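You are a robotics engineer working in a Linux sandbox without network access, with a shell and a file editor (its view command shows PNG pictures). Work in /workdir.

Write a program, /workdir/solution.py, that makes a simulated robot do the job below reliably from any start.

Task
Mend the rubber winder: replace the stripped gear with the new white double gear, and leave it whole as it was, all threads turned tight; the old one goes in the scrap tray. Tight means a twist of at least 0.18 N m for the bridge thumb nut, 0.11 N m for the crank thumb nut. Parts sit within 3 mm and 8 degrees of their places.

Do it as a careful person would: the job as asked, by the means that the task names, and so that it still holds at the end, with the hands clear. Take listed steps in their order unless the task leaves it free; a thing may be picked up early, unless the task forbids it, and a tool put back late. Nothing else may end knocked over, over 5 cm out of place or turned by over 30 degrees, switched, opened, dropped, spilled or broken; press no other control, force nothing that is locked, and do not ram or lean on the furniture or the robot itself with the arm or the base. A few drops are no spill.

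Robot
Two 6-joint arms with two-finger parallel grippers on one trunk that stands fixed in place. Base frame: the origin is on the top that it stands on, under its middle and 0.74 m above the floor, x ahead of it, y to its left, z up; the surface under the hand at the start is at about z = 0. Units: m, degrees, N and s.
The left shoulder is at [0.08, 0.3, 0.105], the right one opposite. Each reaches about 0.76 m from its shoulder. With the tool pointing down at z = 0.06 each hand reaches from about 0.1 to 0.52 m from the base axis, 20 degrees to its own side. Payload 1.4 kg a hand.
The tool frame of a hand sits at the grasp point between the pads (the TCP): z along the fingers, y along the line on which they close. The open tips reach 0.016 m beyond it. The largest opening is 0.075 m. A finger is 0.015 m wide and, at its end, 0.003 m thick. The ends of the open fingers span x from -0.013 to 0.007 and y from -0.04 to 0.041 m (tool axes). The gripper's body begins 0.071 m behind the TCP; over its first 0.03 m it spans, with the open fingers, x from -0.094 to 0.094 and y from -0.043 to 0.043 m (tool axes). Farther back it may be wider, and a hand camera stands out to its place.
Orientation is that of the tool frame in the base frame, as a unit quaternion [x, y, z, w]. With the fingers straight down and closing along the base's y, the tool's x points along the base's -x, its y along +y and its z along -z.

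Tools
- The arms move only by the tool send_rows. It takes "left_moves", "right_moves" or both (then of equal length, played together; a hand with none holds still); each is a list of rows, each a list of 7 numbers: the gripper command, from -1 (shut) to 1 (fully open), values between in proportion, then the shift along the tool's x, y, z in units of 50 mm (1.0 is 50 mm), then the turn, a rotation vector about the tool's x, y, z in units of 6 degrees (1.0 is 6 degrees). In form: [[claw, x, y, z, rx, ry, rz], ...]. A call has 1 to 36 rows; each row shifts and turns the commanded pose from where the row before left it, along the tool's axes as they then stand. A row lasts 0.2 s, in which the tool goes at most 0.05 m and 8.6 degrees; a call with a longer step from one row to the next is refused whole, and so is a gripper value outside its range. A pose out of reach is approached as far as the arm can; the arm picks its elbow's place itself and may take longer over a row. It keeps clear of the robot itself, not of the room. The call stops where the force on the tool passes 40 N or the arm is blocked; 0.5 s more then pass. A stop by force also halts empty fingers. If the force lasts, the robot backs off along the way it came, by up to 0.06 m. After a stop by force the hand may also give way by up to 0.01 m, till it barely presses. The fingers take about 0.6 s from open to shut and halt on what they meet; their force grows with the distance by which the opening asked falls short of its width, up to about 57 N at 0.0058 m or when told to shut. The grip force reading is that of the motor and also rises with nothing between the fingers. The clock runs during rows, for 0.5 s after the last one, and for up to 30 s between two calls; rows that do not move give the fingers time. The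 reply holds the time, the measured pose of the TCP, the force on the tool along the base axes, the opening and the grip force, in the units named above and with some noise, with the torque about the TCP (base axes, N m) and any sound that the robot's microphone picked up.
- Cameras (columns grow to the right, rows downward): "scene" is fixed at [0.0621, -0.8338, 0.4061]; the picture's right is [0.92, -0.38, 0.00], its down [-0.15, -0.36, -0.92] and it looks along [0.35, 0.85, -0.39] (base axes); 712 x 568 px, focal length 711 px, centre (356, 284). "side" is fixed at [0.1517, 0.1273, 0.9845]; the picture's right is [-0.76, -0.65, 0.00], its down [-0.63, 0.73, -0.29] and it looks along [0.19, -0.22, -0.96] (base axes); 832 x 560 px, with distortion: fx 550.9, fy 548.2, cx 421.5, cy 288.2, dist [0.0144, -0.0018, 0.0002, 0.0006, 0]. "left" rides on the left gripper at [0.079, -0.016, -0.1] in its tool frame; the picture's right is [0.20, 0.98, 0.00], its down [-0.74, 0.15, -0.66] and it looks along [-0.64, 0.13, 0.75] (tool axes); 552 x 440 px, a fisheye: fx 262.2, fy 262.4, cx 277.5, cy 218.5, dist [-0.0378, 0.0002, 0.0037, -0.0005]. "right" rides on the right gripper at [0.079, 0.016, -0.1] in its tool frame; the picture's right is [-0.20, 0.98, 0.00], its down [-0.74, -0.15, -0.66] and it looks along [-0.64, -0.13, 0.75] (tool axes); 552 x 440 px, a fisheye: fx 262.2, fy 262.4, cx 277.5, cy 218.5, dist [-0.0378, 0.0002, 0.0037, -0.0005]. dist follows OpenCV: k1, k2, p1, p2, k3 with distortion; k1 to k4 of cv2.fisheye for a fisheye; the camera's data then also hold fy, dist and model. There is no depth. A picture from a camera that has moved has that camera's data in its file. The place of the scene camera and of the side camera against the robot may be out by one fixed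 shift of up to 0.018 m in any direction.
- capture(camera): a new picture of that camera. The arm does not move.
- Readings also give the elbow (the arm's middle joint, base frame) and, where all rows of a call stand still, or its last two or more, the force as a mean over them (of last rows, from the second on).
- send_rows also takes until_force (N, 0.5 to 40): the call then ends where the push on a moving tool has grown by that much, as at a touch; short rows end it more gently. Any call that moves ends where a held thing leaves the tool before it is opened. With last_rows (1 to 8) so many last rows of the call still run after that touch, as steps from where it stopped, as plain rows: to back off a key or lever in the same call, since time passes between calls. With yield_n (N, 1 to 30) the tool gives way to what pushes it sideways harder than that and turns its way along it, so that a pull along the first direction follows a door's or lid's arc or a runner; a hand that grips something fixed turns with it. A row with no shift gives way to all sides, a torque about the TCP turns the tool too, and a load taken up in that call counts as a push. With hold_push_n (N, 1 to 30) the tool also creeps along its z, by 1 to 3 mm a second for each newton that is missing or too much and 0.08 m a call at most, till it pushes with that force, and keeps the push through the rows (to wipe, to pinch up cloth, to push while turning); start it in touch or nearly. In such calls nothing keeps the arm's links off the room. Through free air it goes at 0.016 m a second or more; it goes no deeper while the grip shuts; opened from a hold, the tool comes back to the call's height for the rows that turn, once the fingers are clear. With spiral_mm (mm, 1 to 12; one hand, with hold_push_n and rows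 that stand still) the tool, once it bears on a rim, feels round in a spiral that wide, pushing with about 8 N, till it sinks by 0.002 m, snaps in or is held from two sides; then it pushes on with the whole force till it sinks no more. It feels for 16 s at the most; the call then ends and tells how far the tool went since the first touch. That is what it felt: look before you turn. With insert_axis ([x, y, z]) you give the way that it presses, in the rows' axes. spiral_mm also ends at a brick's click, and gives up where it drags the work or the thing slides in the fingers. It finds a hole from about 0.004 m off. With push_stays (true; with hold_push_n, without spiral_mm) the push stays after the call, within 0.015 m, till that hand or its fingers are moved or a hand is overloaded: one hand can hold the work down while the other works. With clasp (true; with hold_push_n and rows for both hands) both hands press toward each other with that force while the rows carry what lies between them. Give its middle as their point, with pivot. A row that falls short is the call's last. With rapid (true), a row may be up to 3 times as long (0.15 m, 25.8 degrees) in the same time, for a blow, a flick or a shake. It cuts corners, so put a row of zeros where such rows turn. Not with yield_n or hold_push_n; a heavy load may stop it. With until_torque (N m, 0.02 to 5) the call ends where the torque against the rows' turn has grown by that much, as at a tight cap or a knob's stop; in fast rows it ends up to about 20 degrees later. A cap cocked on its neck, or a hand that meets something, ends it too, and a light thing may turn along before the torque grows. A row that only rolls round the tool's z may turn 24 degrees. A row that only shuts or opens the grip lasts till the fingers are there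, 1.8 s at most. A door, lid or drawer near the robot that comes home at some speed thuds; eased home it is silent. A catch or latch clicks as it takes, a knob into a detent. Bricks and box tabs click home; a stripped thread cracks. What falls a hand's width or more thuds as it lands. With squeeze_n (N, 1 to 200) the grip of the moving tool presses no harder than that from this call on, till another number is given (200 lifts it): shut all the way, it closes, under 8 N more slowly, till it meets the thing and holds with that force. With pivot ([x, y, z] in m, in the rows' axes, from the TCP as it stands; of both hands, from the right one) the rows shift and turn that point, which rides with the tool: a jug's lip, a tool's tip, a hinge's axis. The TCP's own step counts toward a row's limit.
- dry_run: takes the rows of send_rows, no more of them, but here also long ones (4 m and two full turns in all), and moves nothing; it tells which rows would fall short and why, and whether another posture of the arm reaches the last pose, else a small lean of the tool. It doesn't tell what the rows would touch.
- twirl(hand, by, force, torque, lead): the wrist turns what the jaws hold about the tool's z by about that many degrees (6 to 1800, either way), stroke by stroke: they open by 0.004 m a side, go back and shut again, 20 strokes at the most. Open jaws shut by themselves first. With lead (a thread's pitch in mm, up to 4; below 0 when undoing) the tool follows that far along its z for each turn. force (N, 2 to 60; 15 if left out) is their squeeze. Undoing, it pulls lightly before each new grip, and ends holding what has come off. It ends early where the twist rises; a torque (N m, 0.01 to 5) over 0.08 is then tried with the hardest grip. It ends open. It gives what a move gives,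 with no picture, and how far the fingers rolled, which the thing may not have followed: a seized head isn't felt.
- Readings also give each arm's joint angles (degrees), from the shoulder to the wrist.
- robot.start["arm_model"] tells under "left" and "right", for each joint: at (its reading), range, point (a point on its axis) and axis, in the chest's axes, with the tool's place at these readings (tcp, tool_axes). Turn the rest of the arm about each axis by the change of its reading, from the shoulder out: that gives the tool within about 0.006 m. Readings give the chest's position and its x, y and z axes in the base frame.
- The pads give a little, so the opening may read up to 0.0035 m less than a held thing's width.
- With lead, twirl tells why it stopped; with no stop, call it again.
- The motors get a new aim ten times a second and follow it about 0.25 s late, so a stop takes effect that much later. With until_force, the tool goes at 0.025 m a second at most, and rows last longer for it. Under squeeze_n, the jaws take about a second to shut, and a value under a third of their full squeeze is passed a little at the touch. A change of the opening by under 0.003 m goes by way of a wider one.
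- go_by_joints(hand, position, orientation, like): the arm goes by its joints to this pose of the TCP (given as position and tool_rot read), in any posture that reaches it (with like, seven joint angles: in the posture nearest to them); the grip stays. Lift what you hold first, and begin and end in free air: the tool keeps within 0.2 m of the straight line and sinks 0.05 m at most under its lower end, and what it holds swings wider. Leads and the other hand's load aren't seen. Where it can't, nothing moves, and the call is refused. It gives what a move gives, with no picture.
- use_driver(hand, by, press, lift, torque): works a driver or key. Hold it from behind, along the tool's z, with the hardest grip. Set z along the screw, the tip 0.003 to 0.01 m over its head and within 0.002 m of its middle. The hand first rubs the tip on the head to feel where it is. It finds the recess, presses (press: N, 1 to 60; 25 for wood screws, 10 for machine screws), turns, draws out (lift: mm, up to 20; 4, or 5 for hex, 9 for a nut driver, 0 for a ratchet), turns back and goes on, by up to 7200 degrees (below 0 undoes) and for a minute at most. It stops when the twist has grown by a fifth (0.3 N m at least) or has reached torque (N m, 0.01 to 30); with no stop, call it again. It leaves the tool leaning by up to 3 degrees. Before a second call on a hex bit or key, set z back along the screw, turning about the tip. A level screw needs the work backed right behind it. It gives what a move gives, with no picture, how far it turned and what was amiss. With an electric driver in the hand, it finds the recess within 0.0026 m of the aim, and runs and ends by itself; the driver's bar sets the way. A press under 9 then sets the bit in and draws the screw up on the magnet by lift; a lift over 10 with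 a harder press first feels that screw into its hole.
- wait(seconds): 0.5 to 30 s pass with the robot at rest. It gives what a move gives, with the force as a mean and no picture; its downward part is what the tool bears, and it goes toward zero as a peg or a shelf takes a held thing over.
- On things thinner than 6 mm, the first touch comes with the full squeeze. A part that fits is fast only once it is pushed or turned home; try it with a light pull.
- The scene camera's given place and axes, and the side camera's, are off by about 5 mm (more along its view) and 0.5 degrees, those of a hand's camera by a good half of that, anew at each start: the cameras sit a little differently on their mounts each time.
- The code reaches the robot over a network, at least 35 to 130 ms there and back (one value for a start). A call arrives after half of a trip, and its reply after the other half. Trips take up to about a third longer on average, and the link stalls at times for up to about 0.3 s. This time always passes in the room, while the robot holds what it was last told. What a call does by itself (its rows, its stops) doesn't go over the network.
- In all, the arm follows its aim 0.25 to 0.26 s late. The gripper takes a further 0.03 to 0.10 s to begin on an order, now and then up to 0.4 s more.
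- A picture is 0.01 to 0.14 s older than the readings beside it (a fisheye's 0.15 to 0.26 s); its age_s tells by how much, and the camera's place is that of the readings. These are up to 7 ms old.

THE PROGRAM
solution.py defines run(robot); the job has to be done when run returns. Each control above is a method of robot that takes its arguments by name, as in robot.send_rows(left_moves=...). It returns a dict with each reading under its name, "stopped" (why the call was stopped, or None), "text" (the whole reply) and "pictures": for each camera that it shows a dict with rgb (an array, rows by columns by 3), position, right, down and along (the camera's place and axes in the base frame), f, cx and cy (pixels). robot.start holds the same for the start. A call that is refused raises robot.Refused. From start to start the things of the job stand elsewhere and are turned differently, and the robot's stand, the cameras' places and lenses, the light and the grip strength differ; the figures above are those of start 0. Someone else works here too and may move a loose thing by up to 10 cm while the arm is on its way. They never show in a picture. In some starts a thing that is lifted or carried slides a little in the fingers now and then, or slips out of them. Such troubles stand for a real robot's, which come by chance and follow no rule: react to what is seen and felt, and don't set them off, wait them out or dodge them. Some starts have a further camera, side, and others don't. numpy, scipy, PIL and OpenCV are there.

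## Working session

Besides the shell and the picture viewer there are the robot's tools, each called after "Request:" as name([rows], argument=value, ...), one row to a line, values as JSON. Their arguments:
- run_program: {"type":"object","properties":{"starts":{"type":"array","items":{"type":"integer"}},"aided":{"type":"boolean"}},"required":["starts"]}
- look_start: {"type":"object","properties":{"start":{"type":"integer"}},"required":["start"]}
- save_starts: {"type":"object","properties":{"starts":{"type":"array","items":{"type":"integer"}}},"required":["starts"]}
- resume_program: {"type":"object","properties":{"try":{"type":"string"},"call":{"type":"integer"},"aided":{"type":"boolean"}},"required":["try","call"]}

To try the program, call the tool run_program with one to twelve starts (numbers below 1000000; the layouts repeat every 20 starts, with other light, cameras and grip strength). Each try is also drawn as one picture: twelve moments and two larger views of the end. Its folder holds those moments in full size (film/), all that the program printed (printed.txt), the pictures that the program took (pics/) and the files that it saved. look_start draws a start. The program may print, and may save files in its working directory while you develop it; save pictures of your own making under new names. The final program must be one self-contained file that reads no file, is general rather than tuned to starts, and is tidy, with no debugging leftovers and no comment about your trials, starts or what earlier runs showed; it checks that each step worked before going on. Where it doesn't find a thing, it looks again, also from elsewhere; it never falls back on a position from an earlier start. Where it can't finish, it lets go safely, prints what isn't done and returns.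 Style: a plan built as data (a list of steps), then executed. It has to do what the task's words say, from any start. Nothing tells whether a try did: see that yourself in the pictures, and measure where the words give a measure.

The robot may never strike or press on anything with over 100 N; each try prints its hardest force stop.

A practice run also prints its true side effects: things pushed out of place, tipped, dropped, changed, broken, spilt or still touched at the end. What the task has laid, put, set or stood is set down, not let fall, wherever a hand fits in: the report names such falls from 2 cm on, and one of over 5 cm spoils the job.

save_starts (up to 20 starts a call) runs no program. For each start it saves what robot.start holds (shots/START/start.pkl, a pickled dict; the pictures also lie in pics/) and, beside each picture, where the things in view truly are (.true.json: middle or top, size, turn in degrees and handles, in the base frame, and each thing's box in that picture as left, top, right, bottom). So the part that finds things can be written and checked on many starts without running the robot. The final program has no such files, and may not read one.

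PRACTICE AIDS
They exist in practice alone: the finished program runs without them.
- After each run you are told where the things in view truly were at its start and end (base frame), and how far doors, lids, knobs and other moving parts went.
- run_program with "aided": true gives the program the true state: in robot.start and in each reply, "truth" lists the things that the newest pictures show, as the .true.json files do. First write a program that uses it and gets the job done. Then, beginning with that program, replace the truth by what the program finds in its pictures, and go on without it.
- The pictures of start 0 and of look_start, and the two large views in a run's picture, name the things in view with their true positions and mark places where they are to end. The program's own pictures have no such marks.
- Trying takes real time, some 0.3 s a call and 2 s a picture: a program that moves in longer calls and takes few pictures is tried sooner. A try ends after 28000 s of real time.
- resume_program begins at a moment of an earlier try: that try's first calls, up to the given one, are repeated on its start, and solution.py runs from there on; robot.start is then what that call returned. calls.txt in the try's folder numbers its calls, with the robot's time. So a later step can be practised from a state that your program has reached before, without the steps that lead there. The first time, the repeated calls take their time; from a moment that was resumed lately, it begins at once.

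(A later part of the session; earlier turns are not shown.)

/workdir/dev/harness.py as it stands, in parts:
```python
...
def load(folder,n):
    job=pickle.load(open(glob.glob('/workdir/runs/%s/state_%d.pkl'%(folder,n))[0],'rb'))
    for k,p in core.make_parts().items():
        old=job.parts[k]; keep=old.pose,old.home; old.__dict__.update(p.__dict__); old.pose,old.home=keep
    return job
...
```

View /workdir/pics/m2.png

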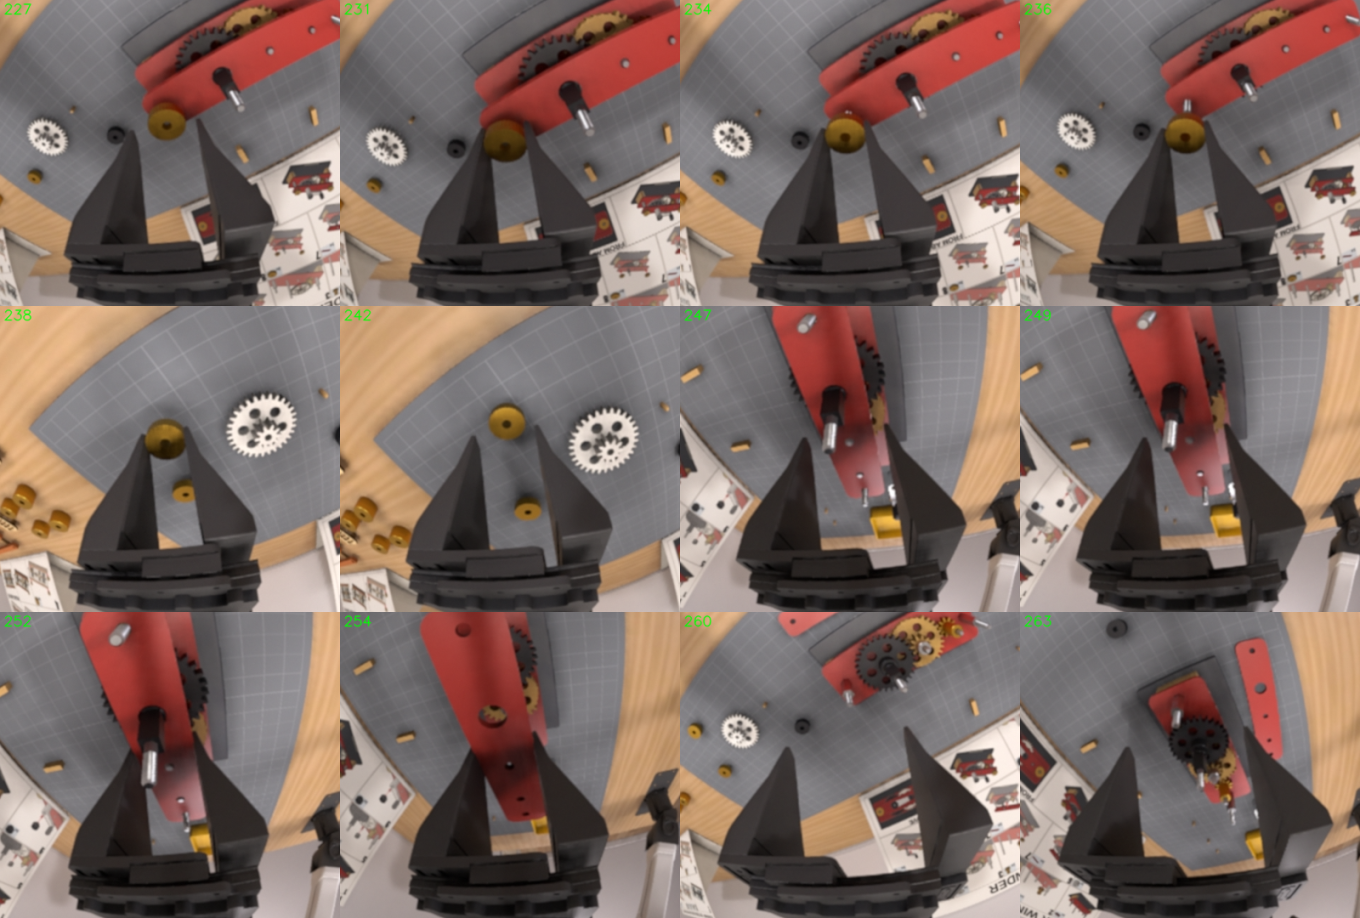

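View /workdir/pics/m1.png

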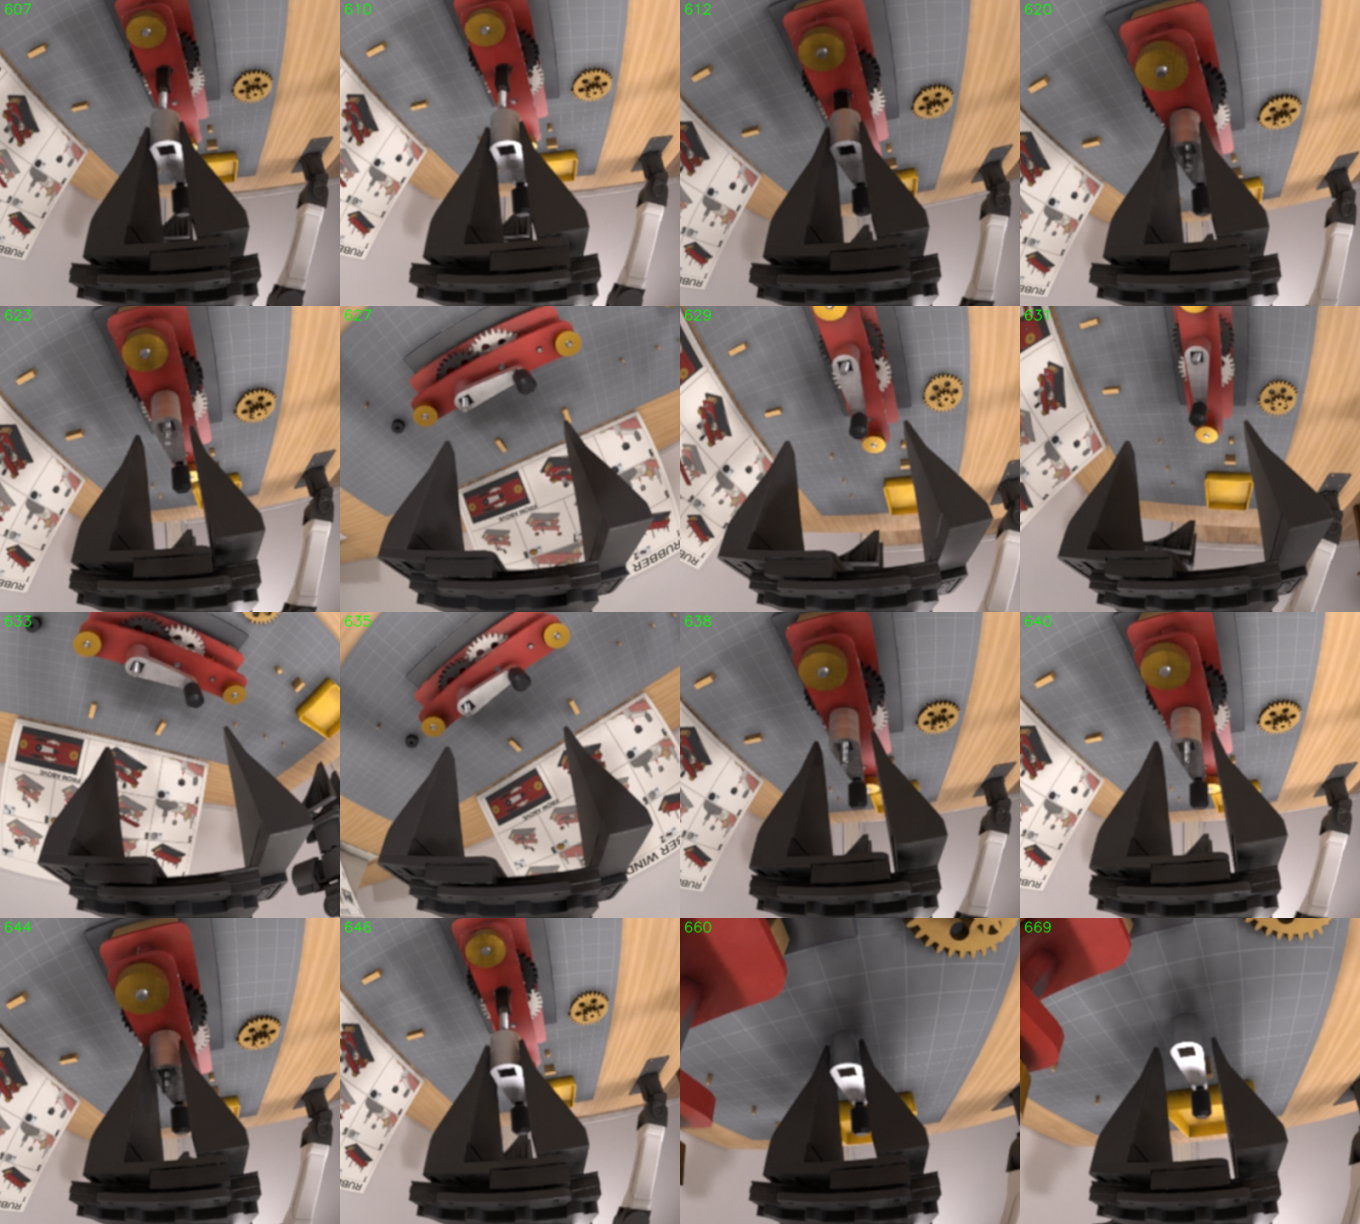

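```bash
cd /workdir; cat dev/evs.sh dev/t30.py dev/t35.py; for s in 68 65 71 73 64 66; do echo "--- $s"; grep -n "TEST DROP\|TROUBLE\|== time\|== gave\|STAND\|MISSING" runs/026_start$s/events.txt | cut -d: -f2- | cut -c1-90 | tail -12; done
```

```text
#!/bin/bash
# evs.sh run from to [width]
awk -v a=$2 -v b=$3 '($1+0>=a && $1+0<=b) || ($1=="==" && 0)' /workdir/runs/$1/events.txt | grep -v -E " miss | stroke | tighten " | cut -c1-${4:-150}
from data import *
# t30.py run n part : locate on the three looks up to call n
def mkjob(e):
    job=Job.__new__(Job); job.parts=make_parts(); job.views=[]; job.reserved=[]
    for k,p in job.parts.items(): p.pose=e['poses'][k]; p.lost=k in e['lost']
    class H: load=None; foot=np.array([-295,-130,0.])
    H.note=staticmethod(lambda kind,**d: print('   ',kind,d.get('part'),brief(d['at']),'s%.2f c%s'%(d['score'],d['colour'])) if kind=='match' else None)
    job.right=job.left=H; return job
if __name__=='__main__':
    run=sys.argv[1]; K=looks(run+'/')
    for a in sys.argv[2:]:
        n,name=a.split(':'); n=int(n); name=name.replace('_',' ')
        E=[e for e in K if e['n']<=n][-3:]; job=mkjob(E[-1]); part=job.parts[name]; guess=part.middle
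        t0=time.process_time(); sights=[job.sight(view_of(e),part) for e in E if e['fit'] is not None]
        P=job.locate(sights,part,guess); print(a,guess,P is not None and brief(P),true_of(E[-1]['truth'],name,guess),'cpu %.1f'%(time.process_time()-t0))
from t30 import *
run=sys.argv[1]; K={e['n']:e for e in looks(run+'/')}; ims=[];lab=[]
for a in sys.argv[2:]:
    e=K[int(a)]; v=view_of(e); job=mkjob(e)
    im=np.ascontiguousarray(gamma(v.rgb.clip(0,255).astype(np.uint8),0.75))
    for p in [p for p in job.parts.values() if not p.lost]:
        P=apply(p.pose,p.shape.edges(*job.sight(v,p),p.pose)[0])
        for u in v.project(P)[::3].round().astype(int): im[u[1],u[0]]=(0,255,0)
    ims.append(im); lab.append(a)
montage(ims,2,'/workdir/pics/m1.png',lab)
--- 68
303 TEST DROP new gear
304 TROUBLE the new gear has slipped out
324 STAND UP lean 46 rel 61 left 15
377 TEST DROP drive gear
378 TROUBLE the drive gear has slipped out
428 TEST DROP spacer
429 TROUBLE the spacer has slipped out
633 TROUBLE the spacer is not to be found
== timeout put_on spacer: call 670 t 1846 cpu 327
--- 65
285 TEST DROP new gear
286 TROUBLE the new gear has slipped out
307 STAND UP lean 46 rel 149 left 103
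355 TEST DROP drive gear
356 TROUBLE the drive gear has slipped out
382 STAND UP lean 46 rel 20 left 0
428 TROUBLE the spacer is not where it was
448 TEST DROP spacer
449 TROUBLE the spacer has slipped out
652 TROUBLE the spacer is not to be found
== timeout put_on spacer: call 672 t 1948 cpu 357
--- 71
352 STAND UP lean 46 rel 20 left 0
362 TROUBLE the drive gear is not where it was
384 STAND UP lean 46 rel 21 left 0
411 STAND UP lean 46 rel 19 left 0
436 STAND UP lean 46 rel 20 left 0
483 TEST DROP spacer
484 TROUBLE the spacer has slipped out
534 TEST DROP bridge
535 TROUBLE the bridge has slipped out
537 MISSING left nut
752 TROUBLE the left nut is not to be found
== timeout put_on bridge: call 761 t 2159 cpu 446
--- 73
390 TEST DROP drive gear
391 TROUBLE the drive gear has slipped out
412 STAND UP lean 46 rel 6 left 0
488 TEST DROP bridge
489 TROUBLE the bridge has slipped out
491 MISSING left nut
511 TROUBLE the bridge cannot be gripped where it lies
523 TROUBLE the bridge cannot be gripped where it lies
535 TROUBLE the bridge cannot be gripped where it lies
547 TROUBLE the bridge cannot be gripped where it lies
559 TROUBLE the bridge cannot be gripped where it lies
== gave up put_on bridge: call 560 t 1322 cpu 210
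--- 64
291 STAND UP lean 46 rel 34 left 0
342 TEST DROP drive gear
343 TROUBLE the drive gear has slipped out
400 TROUBLE the drive gear does not go onto its pin
437 TEST DROP spacer
438 TROUBLE the spacer has slipped out
520 TEST DROP right nut
521 TROUBLE the right nut has slipped out
622 TROUBLE the left nut has slipped out
769 TROUBLE the left nut is not where it was
799 TROUBLE the left nut is not where it was
== timeout put_on left nut: call 856 t 2294 cpu 441
--- 66
156 TROUBLE the crank is not where it was
172 TROUBLE the crank is not where it was
194 STAND UP lean 34 rel 70 left 36
218 STAND UP lean 38 rel 91 left 53
246 STAND UP lean 34 rel 70 left 36
270 STAND UP lean 38 rel 91 left 53
272 TROUBLE the crank has slipped out
294 STAND UP lean 34 rel 70 left 36
318 STAND UP lean 38 rel 91 left 53
342 STAND UP lean 34 rel 70 left 36
368 STAND UP lean 38 rel 90 left 52
== timeout park_on_peg crank: call 383 t 1097 cpu 233
```

```bash
cd /workdir; dev/evs.sh 026_start68 426 475 170; echo; dev/evs.sh 026_start65 420 490 170
```

```text
427 grasp spacer [-0.1 10.5 100.8] y0.6 t2.3 s0.59/0.59 slid [0.1 -0.0 0.0 0.1 -0.0 0.0] op11.7 T[0 10 101.0] y1 t2
428 TEST DROP spacer
429 TROUBLE the spacer has slipped out
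431 match crank nut [79.1 -141.6 9.0] y-21.9 t0.0 s0.89 c1.0 T[79 -142 9.0] y116 t0
431 match old gear [-99.4 118.5 9.0] y-17.6 t0.0 s0.70 c0.85 T[-100 118 9.0] y-17 t0
435 INSPECT spacer [ 0. 10. 86.] of [(1.0, (0.0), (10.0), (86.0)), ((0.68), (6.0), (-228.0), (14.0)), ((0.67), (-50.0), (-206.0), (14.0)), ((0.66), (46.0), (-244.0), (14.
441 match spacer [-0.1 9.9 82.5] y-122.4 t0.1 s0.37 c1.0 T[0 10 73.0] y8 t0
441 INSPECT spacer [ -50. -206.   14.] of [((0.68), (6.0), (-228.0), (14.0)), ((0.67), (-50.0), (-206.0), (14.0)), ((0.66), (46.0), (-244.0), (14.0)), ((0.65), (26.0), (-
447 match spacer [-33.1 -222.2 22.0] y-118.1 t85.9 s0.41 c1.0 T?
451 INSPECT spacer [   4. -226.   14.] of [((0.78), (4.0), (-226.0), (14.0)), ((0.74), (26.0), (-236.0), (14.0)), ((0.73), (44.0), (-242.0), (14.0)), ((0.66), (234.0), (1
457 match spacer [-18.0 -242.0 24.6] y-86.6 t59.7 s0.38 c1.0 T?
457 INSPECT spacer [  26. -236.   14.] of [((0.74), (26.0), (-236.0), (14.0)), ((0.73), (44.0), (-242.0), (14.0)), ((0.66), (234.0), (118.0), (14.0)), ((0.62), (234.0), (
464 match spacer [51.5 -247.7 23.3] y-115.1 t66.3 s0.44 c1.0 T?
468 INSPECT spacer [ -18. -220.   14.] of [((0.74), (70.0), (-252.0), (14.0)), ((0.7), (-18.0), (-220.0), (14.0)), ((0.68), (234.0), (118.0), (14.0)), ((0.65), (232.0), (
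474 match spacer [11.6 -230.2 22.1] y-111.2 t89.8 s0.25 c1.0 T?
474 INSPECT spacer [  70. -252.   14.] of [((0.74), (70.0), (-252.0), (14.0)), ((0.68), (234.0), (118.0), (14.0)), ((0.65), (232.0), (172.0), (14.0)), ((0.57), (230.0), (

420 probe drive gear [-0.7 -0.5 2.9 0.0 0.1 0.0] F [1.2, 0.7, 1.1]
421 probe drive gear [-0.8 0.8 2.6 0.0 -0.0 0.0] F [1.2, 1.3, 2.9]
422 grasp drive gear [-0.8 -30.1 52.9] y179.8 t0.2 s0.67/0.67 slid [0.0 0.0 0.0 0.0 -0.0 -0.1] op15.9 T[-1 -30 53.0] y0 t0
425 match drive gear [-0.6 -30.1 52.7] y179.7 t0.1 s0.67 c1.0 T[-1 -30 53.0] y0 t0
426 match crank nut [79.3 -131.5 9.0] y-19.1 t0.0 s0.88 c1.0 T[80 -131 9.0] y116 t0
426 match spacer [-60.5 -158.0 9.0] y-78.6 t0.0 s0.81 c1.0 T[-60 -158 9.0] y-77 t0
428 match spacer [-62.4 -154.9 9.0] y-78.6 t0.0 s0.28 c1.0 T[-95 -231 9.0] y-114 t0
428 TROUBLE the spacer is not where it was
430 match crank nut [79.3 -131.5 9.0] y-19.1 t0.0 s0.88 c1.0 T[80 -131 9.0] y116 t0
434 INSPECT spacer [ -96. -230.   14.] of [((0.67), (-96.0), (-230.0), (14.0)), ((0.44), (-112.0), (-44.0), (14.0)), ((0.42), (232.0), (-204.0), (14.0)), ((0.22), (228.0)
440 match spacer [-95.4 -231.1 9.0] y156.0 t0.0 s0.67 c1.0 T[-95 -231 9.0] y-114 t0
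442 match spacer [-95.3 -230.9 9.0] y156.0 t0.0 s0.67 c1.0 T[-95 -231 9.0] y-114 t0
445 match spacer [-95.7 -231.5 9.0] y156.0 t0.2 s0.61 cNone T[-95 -231 9.0] y-114 t1
447 grasp spacer [-96.2 -231.2 29.6] y156.0 t0.2 s0.64/0.75 slid [0.3 -0.1 0.6 -1.6 -2.9 0.0] op12.2 T[-97 -231 30.0] y-113 t1
448 TEST DROP spacer
449 TROUBLE the spacer has slipped out
455 INSPECT spacer [-0.64  9.93 86.  ] of [(1.0, (-1.0), (10.0), (86.0)), ((0.53), (234.0), (200.0), (14.0)), ((0.53), (234.0), (188.0), (14.0)), ((0.53), (234.0), (170.0
461 match spacer [7.9 8.4 75.1] y-139.2 t6.4 s0.36 c1.0 T[-13 -17 71.0] y-26 t0
461 INSPECT spacer [234. 132.  14.] of [((0.53), (234.0), (200.0), (14.0)), ((0.53), (234.0), (188.0), (14.0)), ((0.53), (234.0), (170.0), (14.0)), ((0.52), (234.0), (132
468 match spacer [229.8 123.1 10.2] y93.5 t40.6 s0.51 c1.0 T[-13 -17 71.0] y-26 t0
472 INSPECT spacer [234. 162.  14.] of [((0.63), (234.0), (162.0), (14.0)), ((0.61), (234.0), (194.0), (14.0)), ((0.44), (232.0), (-204.0), (14.0)), ((0.35), (232.0), (-5
478 match spacer [221.3 170.5 15.2] y97.8 t45.9 s0.37 c1.0 T[-13 -17 71.0] y-26 t0
478 INSPECT spacer [234. 194.  14.] of [((0.61), (234.0), (194.0), (14.0)), ((0.44), (232.0), (-204.0), (14.0)), ((0.35), (232.0), (-52.0), (14.0)), ((0.34), (230.0), (-8
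485 match spacer [250.3 202.1 25.3] y-72.1 t79.0 s0.45 c1.0 T[-13 -17 71.0] y-26 t0
489 INSPECT spacer [-30.25   0.33  23.7 ] of [((0.46), (234.0), (-206.0), (14.0)), ((0.37), (234.0), (-52.0), (14.0)), ((0.32), (234.0), (-174.0), (14.0)), ((0.3), (234.0
```

```bash
cd /workdir; dev/evs.sh 026_start71 526 560 170 | head -20; echo; dev/evs.sh 026_start73 482 525 170; echo;  dev/evs.sh 026_start64 612 640 170;  dev/evs.sh 026_start64 750 802 170
```

```text
528 match bridge [-64.2 -337.2 23.0] y-140.4 t0.0 s0.94 c1.0 T[-64 -337 23.5] y-140 t0
531 match bridge [-64.3 -337.4 23.0] y-140.4 t0.2 s0.96 cNone T[-65 -337 23.5] y-140 t0
533 grasp bridge [-65.7 -335.8 39.1] y-140.3 t1.0 s0.93/0.93 slid [0.0 -0.0 -0.0 0.0 0.0 0.0] op34.8 T[-66 -335 39.5] y-140 t1
534 TEST DROP bridge
535 TROUBLE the bridge has slipped out
537 match crank nut [68.9 -150.4 9.0] y-22.4 t0.0 s0.94 c1.0 T[69 -151 9.0] y115 t0
537 match left nut [-28.1 -372.1 9.0] y-80.9 t0.0 s0.32 c0.0 T[-30 -377 9.0] y66 t0
537 MISSING left nut
541 INSPECT left nut [ -34.   -376.     15.95] of [((0.09), (-34.0), (-376.0), (16.0)), (np.float32(0.05), (-2.0), (-97.0), (35.0))]
547 match left nut [-36.3 -367.9 22.0] y39.0 t80.8 s0.23 c0.0 T[-30 -377 9.0] y66 t0
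547 INSPECT left nut [ -1.73 -97.08  34.73] of [(np.float32(0.05), (-2.0), (-97.0), (35.0))]
554 match left nut [11.7 -103.0 39.6] y73.6 t85.9 s0.51 c0.31 T[-93 -300 9.0] y108 t0
558 INSPECT left nut [-30.2  -95.24  39.51] of [(np.float32(0.1), (-30.0), (-95.0), (40.0)), ((0.03), (-4.0), (-402.0), (16.0))]

482 match bridge [-2.8 -249.7 23.0] y-113.9 t0.0 s0.90 c1.0 T[-3 -250 23.5] y-114 t0
485 match bridge [-2.9 -249.8 23.0] y-113.9 t0.4 s0.95 cNone T[-3 -250 23.5] y-114 t0
487 grasp bridge [-5.0 -248.9 40.8] y-113.9 t0.7 s0.92/0.92 slid [0.0 0.0 -0.0 0.0 0.0 -0.0] op34.7 T[-5 -249 40.5] y-114 t0
488 TEST DROP bridge
489 TROUBLE the bridge has slipped out
491 match crank nut [80.9 -119.0 9.0] y-17.7 t0.0 s0.81 c1.0 T[81 -119 9.0] y112 t0
491 match left nut [46.3 -265.2 9.0] y-56.8 t0.0 s0.25 c0.0 T[45 -270 9.0] y96 t0
491 match left nut [46.8 -265.5 9.0] y-56.8 t0.0 s0.21 c0.0 T[45 -270 9.0] y96 t0
491 MISSING left nut
495 INSPECT left nut [  46.   -270.     15.95] of [((0.4), (46.0), (-270.0), (16.0)), ((0.15), (234.0), (-190.0), (16.0)), ((0.07), (-34.0), (-216.0), (16.0)), (np.float3
501 match left nut [44.8 -270.0 9.0] y169.2 t0.0 s0.78 c1.0 T[45 -270 9.0] y96 t0
505 INSPECT bridge [  -6.   -224.     11.47] of [((0.06), (-6.0), (-224.0), (11.0))]
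511 match bridge [-2.9 -226.1 18.0] y-110.1 t32.3 s0.92 c1.0 T[-3 -225 18.5] y-110 t32
511 TROUBLE the bridge cannot be gripped where it lies
517 INSPECT bridge [  -4.   -222.     11.47] of [((0.06), (-4.0), (-222.0), (11.0))]
523 match bridge [-3.3 -226.6 15.6] y-110.0 t23.8 s0.63 c1.0 T[-3 -225 18.5] y-110 t32
523 TROUBLE the bridge cannot be gripped where it lies

613 match left nut [140.1 -143.7 9.0] y-42.8 t0.0 s0.94 c1.0 T[140 -144 9.0] y99 t0
615 match left nut [140.2 -143.7 9.0] y-42.8 t0.0 s0.92 c1.0 T[140 -144 9.0] y99 t0
618 match left nut [140.1 -143.7 9.0] y-42.8 t0.2 s0.92 cNone T[140 -144 9.0] y99 t0
620 grasp left nut [142.2 -143.8 27.3] y-42.8 t0.2 s0.91/0.91 slid [0.0 -0.0 -0.0 0.0 0.0 0.0] op24.6 T[142 -144 27.0] y99 t0
621 SAYS stopped in row 13 (right hand): the held thing left the tool; the commanded pose is now the measured one | []
622 TROUBLE the left nut has slipped out
624 match crank nut [87.3 -71.5 9.0] y-13.3 t0.0 s0.95 c1.0 T[87 -72 9.0] y128 t0
628 INSPECT left nut [ -4.   388.    15.95] of [((0.49), (-4.0), (388.0), (16.0)), ((0.3), (-10.0), (274.0), (16.0)), ((0.06), (230.0), (206.0), (16.0)), ((0.04), (234.0)
634 match left nut [5.5 386.4 18.5] y-102.0 t41.5 s0.55 c1.0 T[0 -78 89.0] y41 t0
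634 INSPECT left nut [-10.   274.    15.95] of [((0.3), (-10.0), (274.0), (16.0)), ((0.06), (230.0), (206.0), (16.0)), ((0.04), (234.0), (132.0), (16.0)), ((0.04), (234.0
750 match left nut [252.4 -410.1 -5.4] y-149.4 t1.1 s0.86 c1.0 T[252 -410 0.0] y-154 t180
750 INSPECT left nut [230.   -88.    15.95] of [((0.06), (230.0), (-88.0), (16.0)), ((0.05), (234.0), (-16.0), (16.0)), ((0.04), (-200.0), (428.0), (16.0)), ((0.02), (-20
757 match left nut [227.8 -75.5 26.0] y-169.3 t110.6 s0.33 c0.97 T[0 -78 89.0] y41 t0
761 INSPECT left nut [234.   -18.    15.95] of [((0.05), (234.0), (-18.0), (16.0)), ((0.04), (-200.0), (428.0), (16.0)), ((0.02), (-200.0), (354.0), (16.0)), ((0.02), (96
767 match left nut [227.3 -4.2 25.1] y161.6 t115.7 s0.72 c1.0 T[0 -78 89.0] y41 t0
769 match left nut [226.4 -7.9 25.1] y163.9 t115.7 s0.25 c0.0 T[0 -78 89.0] y41 t0
769 TROUBLE the left nut is not where it was
775 INSPECT left nut [ -8.   276.    15.95] of [((0.34), (-8.0), (276.0), (16.0)), ((0.11), (232.0), (26.0), (16.0)), ((0.11), (232.0), (56.0), (16.0)), ((0.11), (232.0),
781 match left nut [13.0 273.6 21.3] y-25.4 t35.2 s0.38 c1.0 T[0 -78 89.0] y41 t0
781 INSPECT left nut [232.    26.    15.95] of [((0.11), (232.0), (26.0), (16.0)), ((0.11), (232.0), (56.0), (16.0)), ((0.11), (232.0), (106.0), (16.0)), ((0.07), (234.0)
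787 match left nut [211.3 54.3 14.6] y-126.7 t55.8 s0.32 c1.0 T[0 -78 89.0] y41 t0
791 INSPECT left nut [232.   -10.    15.95] of [((0.21), (234.0), (-372.0), (16.0)), ((0.13), (-62.0), (280.0), (16.0)), ((0.1), (232.0), (56.0), (16.0)), ((0.1), (232.0)
795 big correction [-1.3 -0.5 -3.5 -0.2 1.3 -0.1]
797 match left nut [226.7 12.4 25.7] y124.4 t116.5 s0.73 c1.0 T[0 -78 89.0] y41 t0
799 match left nut [228.3 14.1 25.7] y124.2 t116.5 s0.18 c0.0 T[0 -78 89.0] y41 t0
799 TROUBLE the left nut is not where it was
```

```bash
cd /workdir; for d in runs/02[0-6]_*; do f=$d/events.txt; [ -f $f ] || continue; t=$(grep "^== " $f | tail -1 | sed 's/.* t //; s/ cpu.*//'); echo "$(basename $d) t$t $(grep -A1 'left the tool' $f | grep TROUBLE | awk '{printf "%s:%s%s ", $1,$4,$5}')"; done | awk '{printf "%s | ", $0} NR%3==0{print ""}'
```

```text
020_start1 t781 190:rightarm 220:rightarm 249:rightarm 278:rightarm  | 020_start10 t430  | 020_start12 t1390  | 
020_start13 t1910  | 020_start15 t1646 406:rightnut  | 020_start3 t1194  | 
020_start4 t1082  | 020_start5 t1896  | 020_start6 t1672  | 
020_start7 t1780  | 020_start8 t912  | 020_start9 t1578  | 
021_start0 t373  | 021_start1 t485  | 021_start10 t420  | 
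021_start11 t452  | 021_start14 t453  | 021_start15 t405  | 
021_start2 t476  | 021_start3 t472  | 021_start5 t435  | 
021_start9 t461  | 023_start21 t1639  | 023_start23 t1700  | 
023_start24 t1590  | 023_start26 t1650 618:rightarm 626:rightarm  | 023_start27 t2108  | 
023_start28 t2093 636:rightarm  | 023_start29 t1572  | 023_start30 t1900  | 
023_start32 t997  | 023_start33 t1651  | 023_start35 t1660  | 
023_start39 t1594  | 024_start40 t1674 423:rightnut  | 024_start41 t1524  | 
024_start42 t2062  | 024_start44 t1588  | 024_start45 t1755 498:rightnut  | 
024_start50 t1481  | 024_start51 t1495  | 024_start54 t1645  | 
024_start55 t1492  | 024_start56 t1194  | 024_start57 t1788  | 
024_start59 t1513  | 025_start60 t47  | 025_start62 t48  | 
026_start61 t950  | 026_start63 t1094 87:crankhas  | 026_start64 t2294 622:leftnut  | 
026_start65 t1948  | 026_start66 t1097 272:crankhas  | 026_start67 t963  | 
026_start68 t1846  | 026_start69 t1300 71:cranknut 192:rightarm  | 026_start70 t2493  | 
026_start71 t2159  | 026_start72 t1091 305:crankhas  | 026_start73 t1322  | 
```

```bash
cd /workdir; dev/evs.sh 026_start61 280 345 160 | grep -v "crank nut\|old gear"; echo; dev/evs.sh 026_start67 280 365 160| grep -v "crank nut\|old gear"; cat dev/mock.py | head -70
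```

```text
280 match bridge [-42.6 -326.0 23.0] y-110.4 t0.0 s0.81 c1.0 T[-43 -326 23.5] y-110 t0
280 match spacer [-119.0 -69.7 9.0] y-28.6 t0.0 s0.56 c1.0 T[-119 -70 9.0] y-28 t0
280 match drive gear [-81.3 -140.1 9.0] y-0.2 t0.0 s0.61 c1.0 T[-81 -140 9.0] y0 t0
280 match new gear [-27.0 -254.1 9.0] y-144.5 t0.0 s0.72 c0.9 T[-27 -254 9.0] y36 t0
296 match crank [-30.6 169.1 9.0] y0.9 t0.0 s0.61 c1.0 T[-30 168 9.5] y0 t0
298 match new gear [-27.1 -254.1 9.0] y-144.4 t0.0 s0.79 c0.67 T[-27 -254 9.0] y36 t0
300 match new gear [-27.1 -254.1 9.0] y-144.3 t0.0 s0.78 c0.67 T[-27 -254 9.0] y36 t0
303 match new gear [-27.0 -254.2 9.0] y-144.2 t0.0 s0.75 cNone T[-27 -254 9.0] y36 t0
305 grasp new gear [-27.1 -254.2 30.4] y-144.3 t0.3 s0.73/0.73 slid [-0.0 -0.0 -0.0 -0.0 0.0 -0.0] op21.3 T[-28 -254 31.0] y36 t0
306 TEST DROP new gear
307 TROUBLE the new gear has slipped out
309 match crank [-30.6 169.1 9.0] y0.9 t0.0 s0.61 c1.0 T[-30 168 9.5] y0 t0
309 match bridge [-42.5 -326.4 23.0] y-110.3 t0.0 s0.81 c1.0 T[-43 -326 23.5] y-110 t0
313 INSPECT new gear [ 0.   10.02 71.2 ] of [(1.0, (0.0), (10.0), (71.0)), ((0.27), (234.0), (156.0), (19.0)), ((0.26), (234.0), (-102.0), (19.0)), (np.float32(
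319 match new gear [3.5 7.5 95.7] y-8.6 t149.1 s0.67 c0.99 T[4 7 87.0] y119 t31
321 match new gear [4.0 7.6 95.7] y-8.1 t149.1 s0.38 c0.06 T[4 7 87.0] y119 t31
321 TROUBLE the new gear is not where it was
323 match spacer [-119.0 -69.9 9.0] y-28.6 t0.0 s0.67 c1.0 T[-119 -70 9.0] y-28 t0
323 match drive gear [-81.5 -140.1 9.0] y-0.2 t0.0 s0.54 c1.0 T[-81 -140 9.0] y0 t0
327 INSPECT new gear [ 0.   10.02 71.2 ] of [(1.0, (0.0), (10.0), (71.0)), ((0.27), (234.0), (162.0), (19.0)), ((0.26), (234.0), (-106.0), (19.0)), ((0.21), (23
333 match new gear [3.5 7.6 95.6] y118.7 t149.2 s0.67 c0.98 T[4 7 87.0] y119 t31
335 match new gear [4.0 7.0 95.6] y119.7 t149.2 s0.36 c0.03 T[4 7 87.0] y119 t31
335 TROUBLE the new gear is not where it was
337 match spacer [-119.0 -69.9 9.0] y-28.6 t0.0 s0.61 c1.0 T[-119 -70 9.0] y-28 t0
337 match drive gear [-81.5 -140.2 9.0] y-0.1 t0.0 s0.52 c1.0 T[-81 -140 9.0] y0 t0
341 INSPECT new gear [ 0.   10.02 71.2 ] of [(1.0, (0.0), (10.0), (71.0)), ((0.27), (234.0), (162.0), (19.0)), ((0.26), (234.0), (-100.0), (19.0)), (np.float32(

285 match crank [-30.5 169.3 9.0] y0.2 t0.0 s0.68 c1.0 T[-30 170 9.5] y-1 t0
285 match spacer [-118.9 8.5 9.0] y-28.8 t0.0 s0.76 c1.0 T[-119 9 9.0] y-27 t0
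287 big correction [0.4 0.6 3.6 0.7 -0.5 -0.0]
287 match new gear [-68.0 -161.1 9.0] y105.9 t0.0 s0.85 c0.99 T[-68 -161 9.0] y106 t0
289 match new gear [-68.0 -161.1 9.0] y105.9 t0.0 s0.83 c0.99 T[-68 -161 9.0] y106 t0
292 match new gear [-67.8 -161.5 9.0] y105.7 t0.2 s0.81 cNone T[-68 -161 9.0] y106 t1
294 grasp new gear [-68.9 -161.4 27.6] y105.7 t0.1 s0.77/0.77 slid [0.0 -0.0 0.0 -0.0 -0.1 -0.0] op21.4 T[-69 -161 28.0] y106 t0
295 TEST DROP new gear
296 TROUBLE the new gear has slipped out
298 match crank [-30.5 169.3 9.0] y0.2 t0.0 s0.68 c1.0 T[-30 170 9.5] y-1 t0
298 match bridge [-41.2 -258.7 23.0] y-119.3 t0.0 s0.70 c1.0 T[-42 -259 23.5] y-119 t0
298 match spacer [-118.9 8.5 9.0] y-28.8 t0.0 s0.76 c1.0 T[-119 9 9.0] y-27 t0
298 match drive gear [31.7 -181.5 9.0] y-29.5 t0.0 s0.66 c1.0 T[32 -181 9.0] y-29 t0
302 INSPECT new gear [-66.  -48.   19.2] of [((0.3), (-66.0), (-48.0), (19.0)), ((0.25), (234.0), (-148.0), (19.0)), ((0.25), (234.0), (134.0), (19.0)), ((0.2),
308 match new gear [-64.5 -47.3 33.1] y-129.1 t146.5 s0.78 c1.0 T[-59 -47 15.0] y-129 t146
310 match new gear [-65.1 -47.3 33.1] y-129.3 t146.5 s0.84 c0.94 T[-59 -47 15.0] y-129 t146
313 match new gear [-65.0 -48.3 33.1] y-129.5 t146.2 s0.81 cNone T[-60 -48 15.0] y-130 t146
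315 grasp new gear [-67.5 -49.4 52.6] y-129.7 t146.0 s0.78/0.78 slid [0.0 0.0 -0.0 -0.1 -0.1 -0.0] op62.2 T[-62 -49 35.0] y-130 t146
315 STAND UP lean 46 rel 179 left 133
317 grasp new gear [-93.8 -391.7 63.3] y-162.7 t130.9 s0.72/0.72 slid [-0.0 -0.0 0.0 0.0 0.0 -0.0] op62.2 T[-93 -399 47.0] y-163 t131
318 seat new gear [1.5 1.1 -1.0 0.9 -0.7 -0.1] F [-2.0, 2.8, 4.7]
325 INSPECT new gear [ -98.  -440.    19.2] of [((0.07), (-98.0), (-440.0), (19.0))]
331 match new gear [-99.8 -429.7 30.0] y-58.2 t126.5 s0.63 c0.84 T[-100 -422 14.0] y-154 t126
333 match new gear [-100.1 -431.1 30.0] y-57.9 t126.5 s0.48 c0.04 T[-100 -422 14.0] y-154 t126
333 TROUBLE the new gear is not where it was
339 INSPECT new gear [-100.  -438.    19.2] of [((0.08), (-100.0), (-438.0), (19.0))]
345 match new gear [-99.8 -429.7 30.0] y81.8 t126.5 s0.64 c0.83 T[-100 -422 14.0] y-154 t126
347 match new gear [-100.1 -431.2 30.0] y82.0 t126.5 s0.48 c0.04 T[-100 -422 14.0] y-154 t126
347 TROUBLE the new gear is not where it was
353 INSPECT new gear [-100.  -438.    19.2] of [((0.08), (-100.0), (-438.0), (19.0))]
359 match new gear [-99.8 -429.7 30.0] y-58.2 t126.5 s0.64 c0.86 T[-100 -422 14.0] y-154 t126
361 match new gear [-100.0 -430.7 30.0] y-58.3 t126.5 s0.44 c0.03 T[-100 -422 14.0] y-154 t126
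361 TROUBLE the new gear is not where it was
"""logic smoke test: ideal arm, belief = truth"""
from harness import *
import core
from core import *
import json
class Refused(Exception): pass
class Mock:
    Refused=Refused
    def __init__(s,n):
        s.start=pickle.load(open('/workdir/shots/%d/start.pkl'%n,'rb')); s.r={k:v for k,v in s.start.items() if k!='pictures'}; s.t=0; s.n=0; s.job=None
        T=[]
        for f in glob.glob('/workdir/shots/%d/pics/*.true.json'%n):
            t=json.load(open(f)); T+=t if isinstance(t,list) else t['things']
        s.T={t['name']:t for t in T if t.get('centre')}; s.minclear={}
    def send_rows(s,left_moves=None,right_moves=None,**kw):
        side='left' if left_moves else 'right'; rows=left_moves or right_moves; h=getattr(s.job,side)
        assert len(rows)<=36
        P=h.reported; q=h.joints
        for r in rows:
            k=3 if kw.get('rapid') else 1
            assert np.linalg.norm(r[1:4])<=k and np.linalg.norm(r[4:])*6<=8.6*k,r
            P=P@frame(turn(np.radians(np.array(r[4:])*6)),np.array(r[1:4])*50); q=h.chain.solve(P,q)
            tool=h.base@P; ob=s.job.obstacles(*[p for p in s.job.lying() if np.linalg.norm(p.middle-h.base[:3,3]-P[:3,3])<30])
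            for i,b in enumerate(h.gripper(tool,max(h.opening,(r[0]+1)*37.5))):
                d=(ob@b[:,:3].T+b[:,3]).max(1)
                if d.min()<1.0 and (STEP[0],s.n) not in s.minclear: s.minclear[STEP[0],s.n]=1; print('   NEAR',STEP[0],s.n,brief(tool),'body',i,ob[d.argmin()],'%.1f'%d.min())
        s.t+=0.2*len(rows)+0.65; s.n+=1
        j=np.zeros(7); j[Chain.JOINTS]=np.degrees(q)
        op=(rows[-1][0]+1)*37.5
        s.r.update({side+'_position':P[:3,3]/1e3,side+'_tool_rot':Rotation.from_matrix(P[:3,:3]).as_quat(),side+'_joint angles':j,side+'_opening':max(op,h.width-1.5)/1e3,side+'_wrist_torque':-0.4*P[:3,2],'stopped':None,'text':''})
        return dict(s.r)
    def go_by_joints(s,**k): return dict(s.r)
class V:
    placed=True
    def shows(s,p,b): return np.ones(len(p),bool)
def look(h):
    v=V(); v.pose=h.pose@h.mount; v.fingers=fingers(h.pose,h.opening); h.robot.n+=1; h.robot.t+=0.6
    if not h.fixes: h.fixes.append(0)
    return v
Hand.look=look; Hand.calibrate=lambda h:None
core.fit_mount=lambda v,m,o:(m,1)
Shape.fit=lambda s,sights,pose,*a:(pose,np.ones(len(sights)))
Job.match_on_pin=lambda j,v,p,pose,*a:raised(pose,-1)
Shape.coloured=lambda *a:1.0
def find_origin(job,h):
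    c=h.robot.T['winder frame']['centre']; h.base=job.left.base=at(-c[0]*1e3,-c[1]*1e3,0); h.fixes.append(0); h.go(tool_at(*h.pose[:2,3],190))
Job.find_origin=find_origin
Job.traces=lambda *a:None; Job.square_in=lambda *a:np.zeros(2)
def sightings(job,part,looks):
    t=job.right.robot.T['white double gear']; return [(1,np.array(t['centre'])*1e3+job.right.base[:3,3])]
Job.sightings=sightings
def locate(job,sights,part,guess):
    t=job.right.robot.T['white double gear']; return at(*guess[:2],9,t['yaw']+90)
Job.locate=locate
gf=Job.grip_for
def grip_for(job,h,part):
    g,w=gf(job,h,part); t=part.pose@g
    if not part.is_usual(g) or abs(wrap(yaw_of(t)-h.bearing(part.middle)[0]))>20 and not part.on_winder: print('   grip',part.name,'rel yaw %.0f lean %.0f usual %s'%(wrap(yaw_of(t)-h.bearing(part.middle)[0]),180-tilt_of(t),part.is_usual(g)))
    return g,w
Job.grip_for=grip_for
def mk(n):
    r=Mock(n); job=r.job=Job(r)
    Hand.drag=np.zeros(6); Hand.SLUGGISH=np.zeros(6)
    return job
if __name__=='__main__':
  for n in map(int,sys.argv[1:]):
    job=mk(n); out=[]; t0=time.process_time()
    for step,name in PLAN:
        STEP[0]=step.__name__+' '+name
        if not job.attempt(step,job.parts[name],1): print(n,'FAILED',STEP[0]); break
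```

```bash
cd /workdir; dev/evs.sh 026_start71 346 388 160 | grep -v "crank \|old gear\|spacer\|bridge"; cat dev/lg.py; python dev/lg.py 026_start71 355 362 | cut -c1-170;  python - <<'E'
import pickle,numpy as np
s=pickle.load(open('/workdir/shots/0/start.pkl','rb')); print(s['arm_model']['right']['range'])
E
```

```text
347 match drive gear [-69.6 -150.1 10.9] y-97.3 t23.4 s0.66 c1.0 T[-59 -153 9.0] y-36 t23
350 match drive gear [-68.9 -150.3 10.9] y-97.1 t23.7 s0.15 cNone T[-71 -149 9.0] y-40 t2
352 grasp drive gear [-68.8 -150.4 28.6] y-97.1 t23.9 s0.15/0.15 slid [-0.0 -0.0 -0.0 -0.0 0.0 0.1] op15.5 T[-71 -149 27.0] y-40 t2
352 STAND UP lean 46 rel 20 left 0
354 grasp drive gear [-35.7 -253.4 36.1] y-115.9 t5.3 s0.14/0.14 slid [-0.0 0.0 0.0 -0.0 -0.0 0.0] op15.5 T[-48 -245 30.0] y-56 t29
357 seat drive gear [-0.9 -1.0 2.9 1.4 1.9 -0.5] F [-3.5, 2.2, 12.5]
360 match drive gear [-40.9 -250.2 9.0] y-118.6 t0.0 s0.59 c1.0 T[-41 -250 9.0] y-59 t0
362 match drive gear [-42.2 -253.9 9.0] y-118.2 t0.0 s0.22 c1.0 T[-45 -258 9.0] y-62 t18
362 TROUBLE the drive gear is not where it was
368 INSPECT drive gear [ -50. -260.   21.] of [((0.29), (-50.0), (-260.0), (21.0)), ((0.17), (234.0), (-140.0), (21.0)), ((0.15), (-16.0), (-2.0), (21.0))]
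374 match drive gear [-42.1 -249.5 11.0] y-30.2 t23.0 s0.58 c1.0 T[-51 -256 9.0] y-30 t23
377 match drive gear [-42.1 -249.6 11.0] y-30.0 t23.0 s0.53 c1.0 T[-51 -256 9.0] y-30 t23
379 match drive gear [-42.0 -249.5 11.0] y-30.0 t23.0 s0.51 c1.0 T[-51 -256 9.0] y-30 t23
382 match drive gear [-41.9 -249.8 11.1] y-30.6 t23.0 s0.18 cNone T[-42 -250 9.0] y-32 t1
384 grasp drive gear [-42.6 -249.3 28.5] y-30.9 t22.7 s0.18/0.18 slid [-0.0 -0.0 -0.0 0.0 0.0 -0.0] op16.0 T[-43 -249 27.0] y-32 t1
384 STAND UP lean 46 rel 21 left 0
386 grasp drive gear [-32.7 -255.6 35.7] y-106.1 t5.9 s0.17/0.17 slid [-0.0 0.0 0.0 0.0 0.0 -0.0] op16.0 T[-27 -260 33.0] y-104 t16
import sys
from harness import *
from core import *
L=pickle.load(open(glob.glob('/workdir/runs/%s/log.pkl'%sys.argv[1])[0],'rb')); a,b=int(sys.argv[2]),int(sys.argv[3])
s=pickle.load(open('/workdir/shots/0/start.pkl','rb')); ch={k:Chain(s,k) for k in('left','right')}
last=None
for e in L:
    if not a<=e['n']<=b: continue
    if e['kind']=='look':
        print(e['n'],'look',e['pose'][:3,3],'corr',None if e['fit'] is None else gap(e['pose'],e['fit']@inverse(e['mount']))*[1,1,1,57.3,57.3,57.3])
    elif e['kind']=='send':
        lag=np.degrees(ch[e['side']].solve(e['aim'],e['joints'])-e['joints'])
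        print(e['n'],'  q',np.degrees(e['joints']),'lag',lag,'F',e['F'],'T',e['Tq'],round(e['opening'],1))
    elif e['kind']=='drive': print('      short',np.degrees(e['path'][-1]-e['joints']),'sense',e['sense'].astype(int),'sag',np.degrees(e['sag']))
    elif e['kind']=='miss': print('      miss',e['miss'][:2])
355   q [-34.78  -3.7  125.26  33.8   92.37   0.61] lag [-0.11  1.96  0.77 -0.75 -0.08 -0.24] F [-3.9, 2.9, 8.3] T [0.15, 0.15, -0.02] 15.5
      short [-0.04  0.91  0.85 -0.76 -0.13 -0.06] sense [0 1 0 0 0 0] sag [-0.07  0.17 -0.14  0.05  0.05 -0.17]
356   q [-34.85  -2.55 124.08  34.82  92.27   0.51] lag [-0.    2.4   1.11 -1.01  0.15 -0.08] F [-4.0, 2.4, 10.5] T [0.1, 0.07, 0.03] 15.5
      short [ 0.07  1.35  1.18 -1.03  0.1   0.1 ] sense [0 1 0 0 0 0] sag [-0.07  0.17 -0.14  0.05  0.05 -0.17]
357   q [-34.87  -1.41 122.96  35.86  92.48   0.62] lag [-0.05  3.08  1.04 -1.02 -0.16 -0.28] F [-3.5, 2.2, 12.5] T [0.11, 0.12, -0.03] 15.5
      short [ 0.02  2.03  1.12 -1.03 -0.21 -0.11] sense [0 1 0 0 0 0] sag [-0.07  0.17 -0.14  0.05  0.05 -0.17]
358   q [-34.91  -1.47 122.73  36.07  92.31   0.5 ] lag [-0.03  0.2   0.16 -0.2   0.23 -0.06] F [-0.5, 0.2, 0.4] T [-0.02, 0.0, 0.01] 29.4
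359   q [-34.79  -2.38 119.04  40.89  92.42   0.6 ] lag [-0.19 -1.17 -1.01  0.98 -0.06 -0.28] F [1.1, 0.1, -2.5] T [-0.03, -0.02, -0.03] 29.4
      short [-0.12 -0.39 -0.24  0.42 -0.11 -0.1 ] sense [ 0 -1 -1  1  0  0] sag [-0.07  0.17 -0.14  0.05  0.05 -0.17]
360 look [ -44.59 -247.21   65.47] corr [ 0.14  0.43 -1.3  -0.1   0.1   0.13]
361   q [-34.94  -1.56 115.15  46.35 108.24  62.31] lag [ 0.52  2.77  2.58  1.3  -2.62  0.91] F [-1.9, -0.8, 12.3] T [0.06, 0.29, 0.08] 31.0
      short [ 0.3   1.71  1.97  0.73 -3.27  0.49] sense [1 1 1 1 1 1] sag [-0.07  0.17 -0.14  0.05  0.05 -0.17]
362 look [ -33.28 -265.83   78.45] corr [ 0.19 -1.43  3.13 -0.19 -0.34  0.03]
[[-148.0, 173.0], [-88.0, 118.0], [0.0, 0.0], [2.0, 175.0], [-88.0, 88.0], [2.0, 178.0], [-118.0, 118.0]]
```

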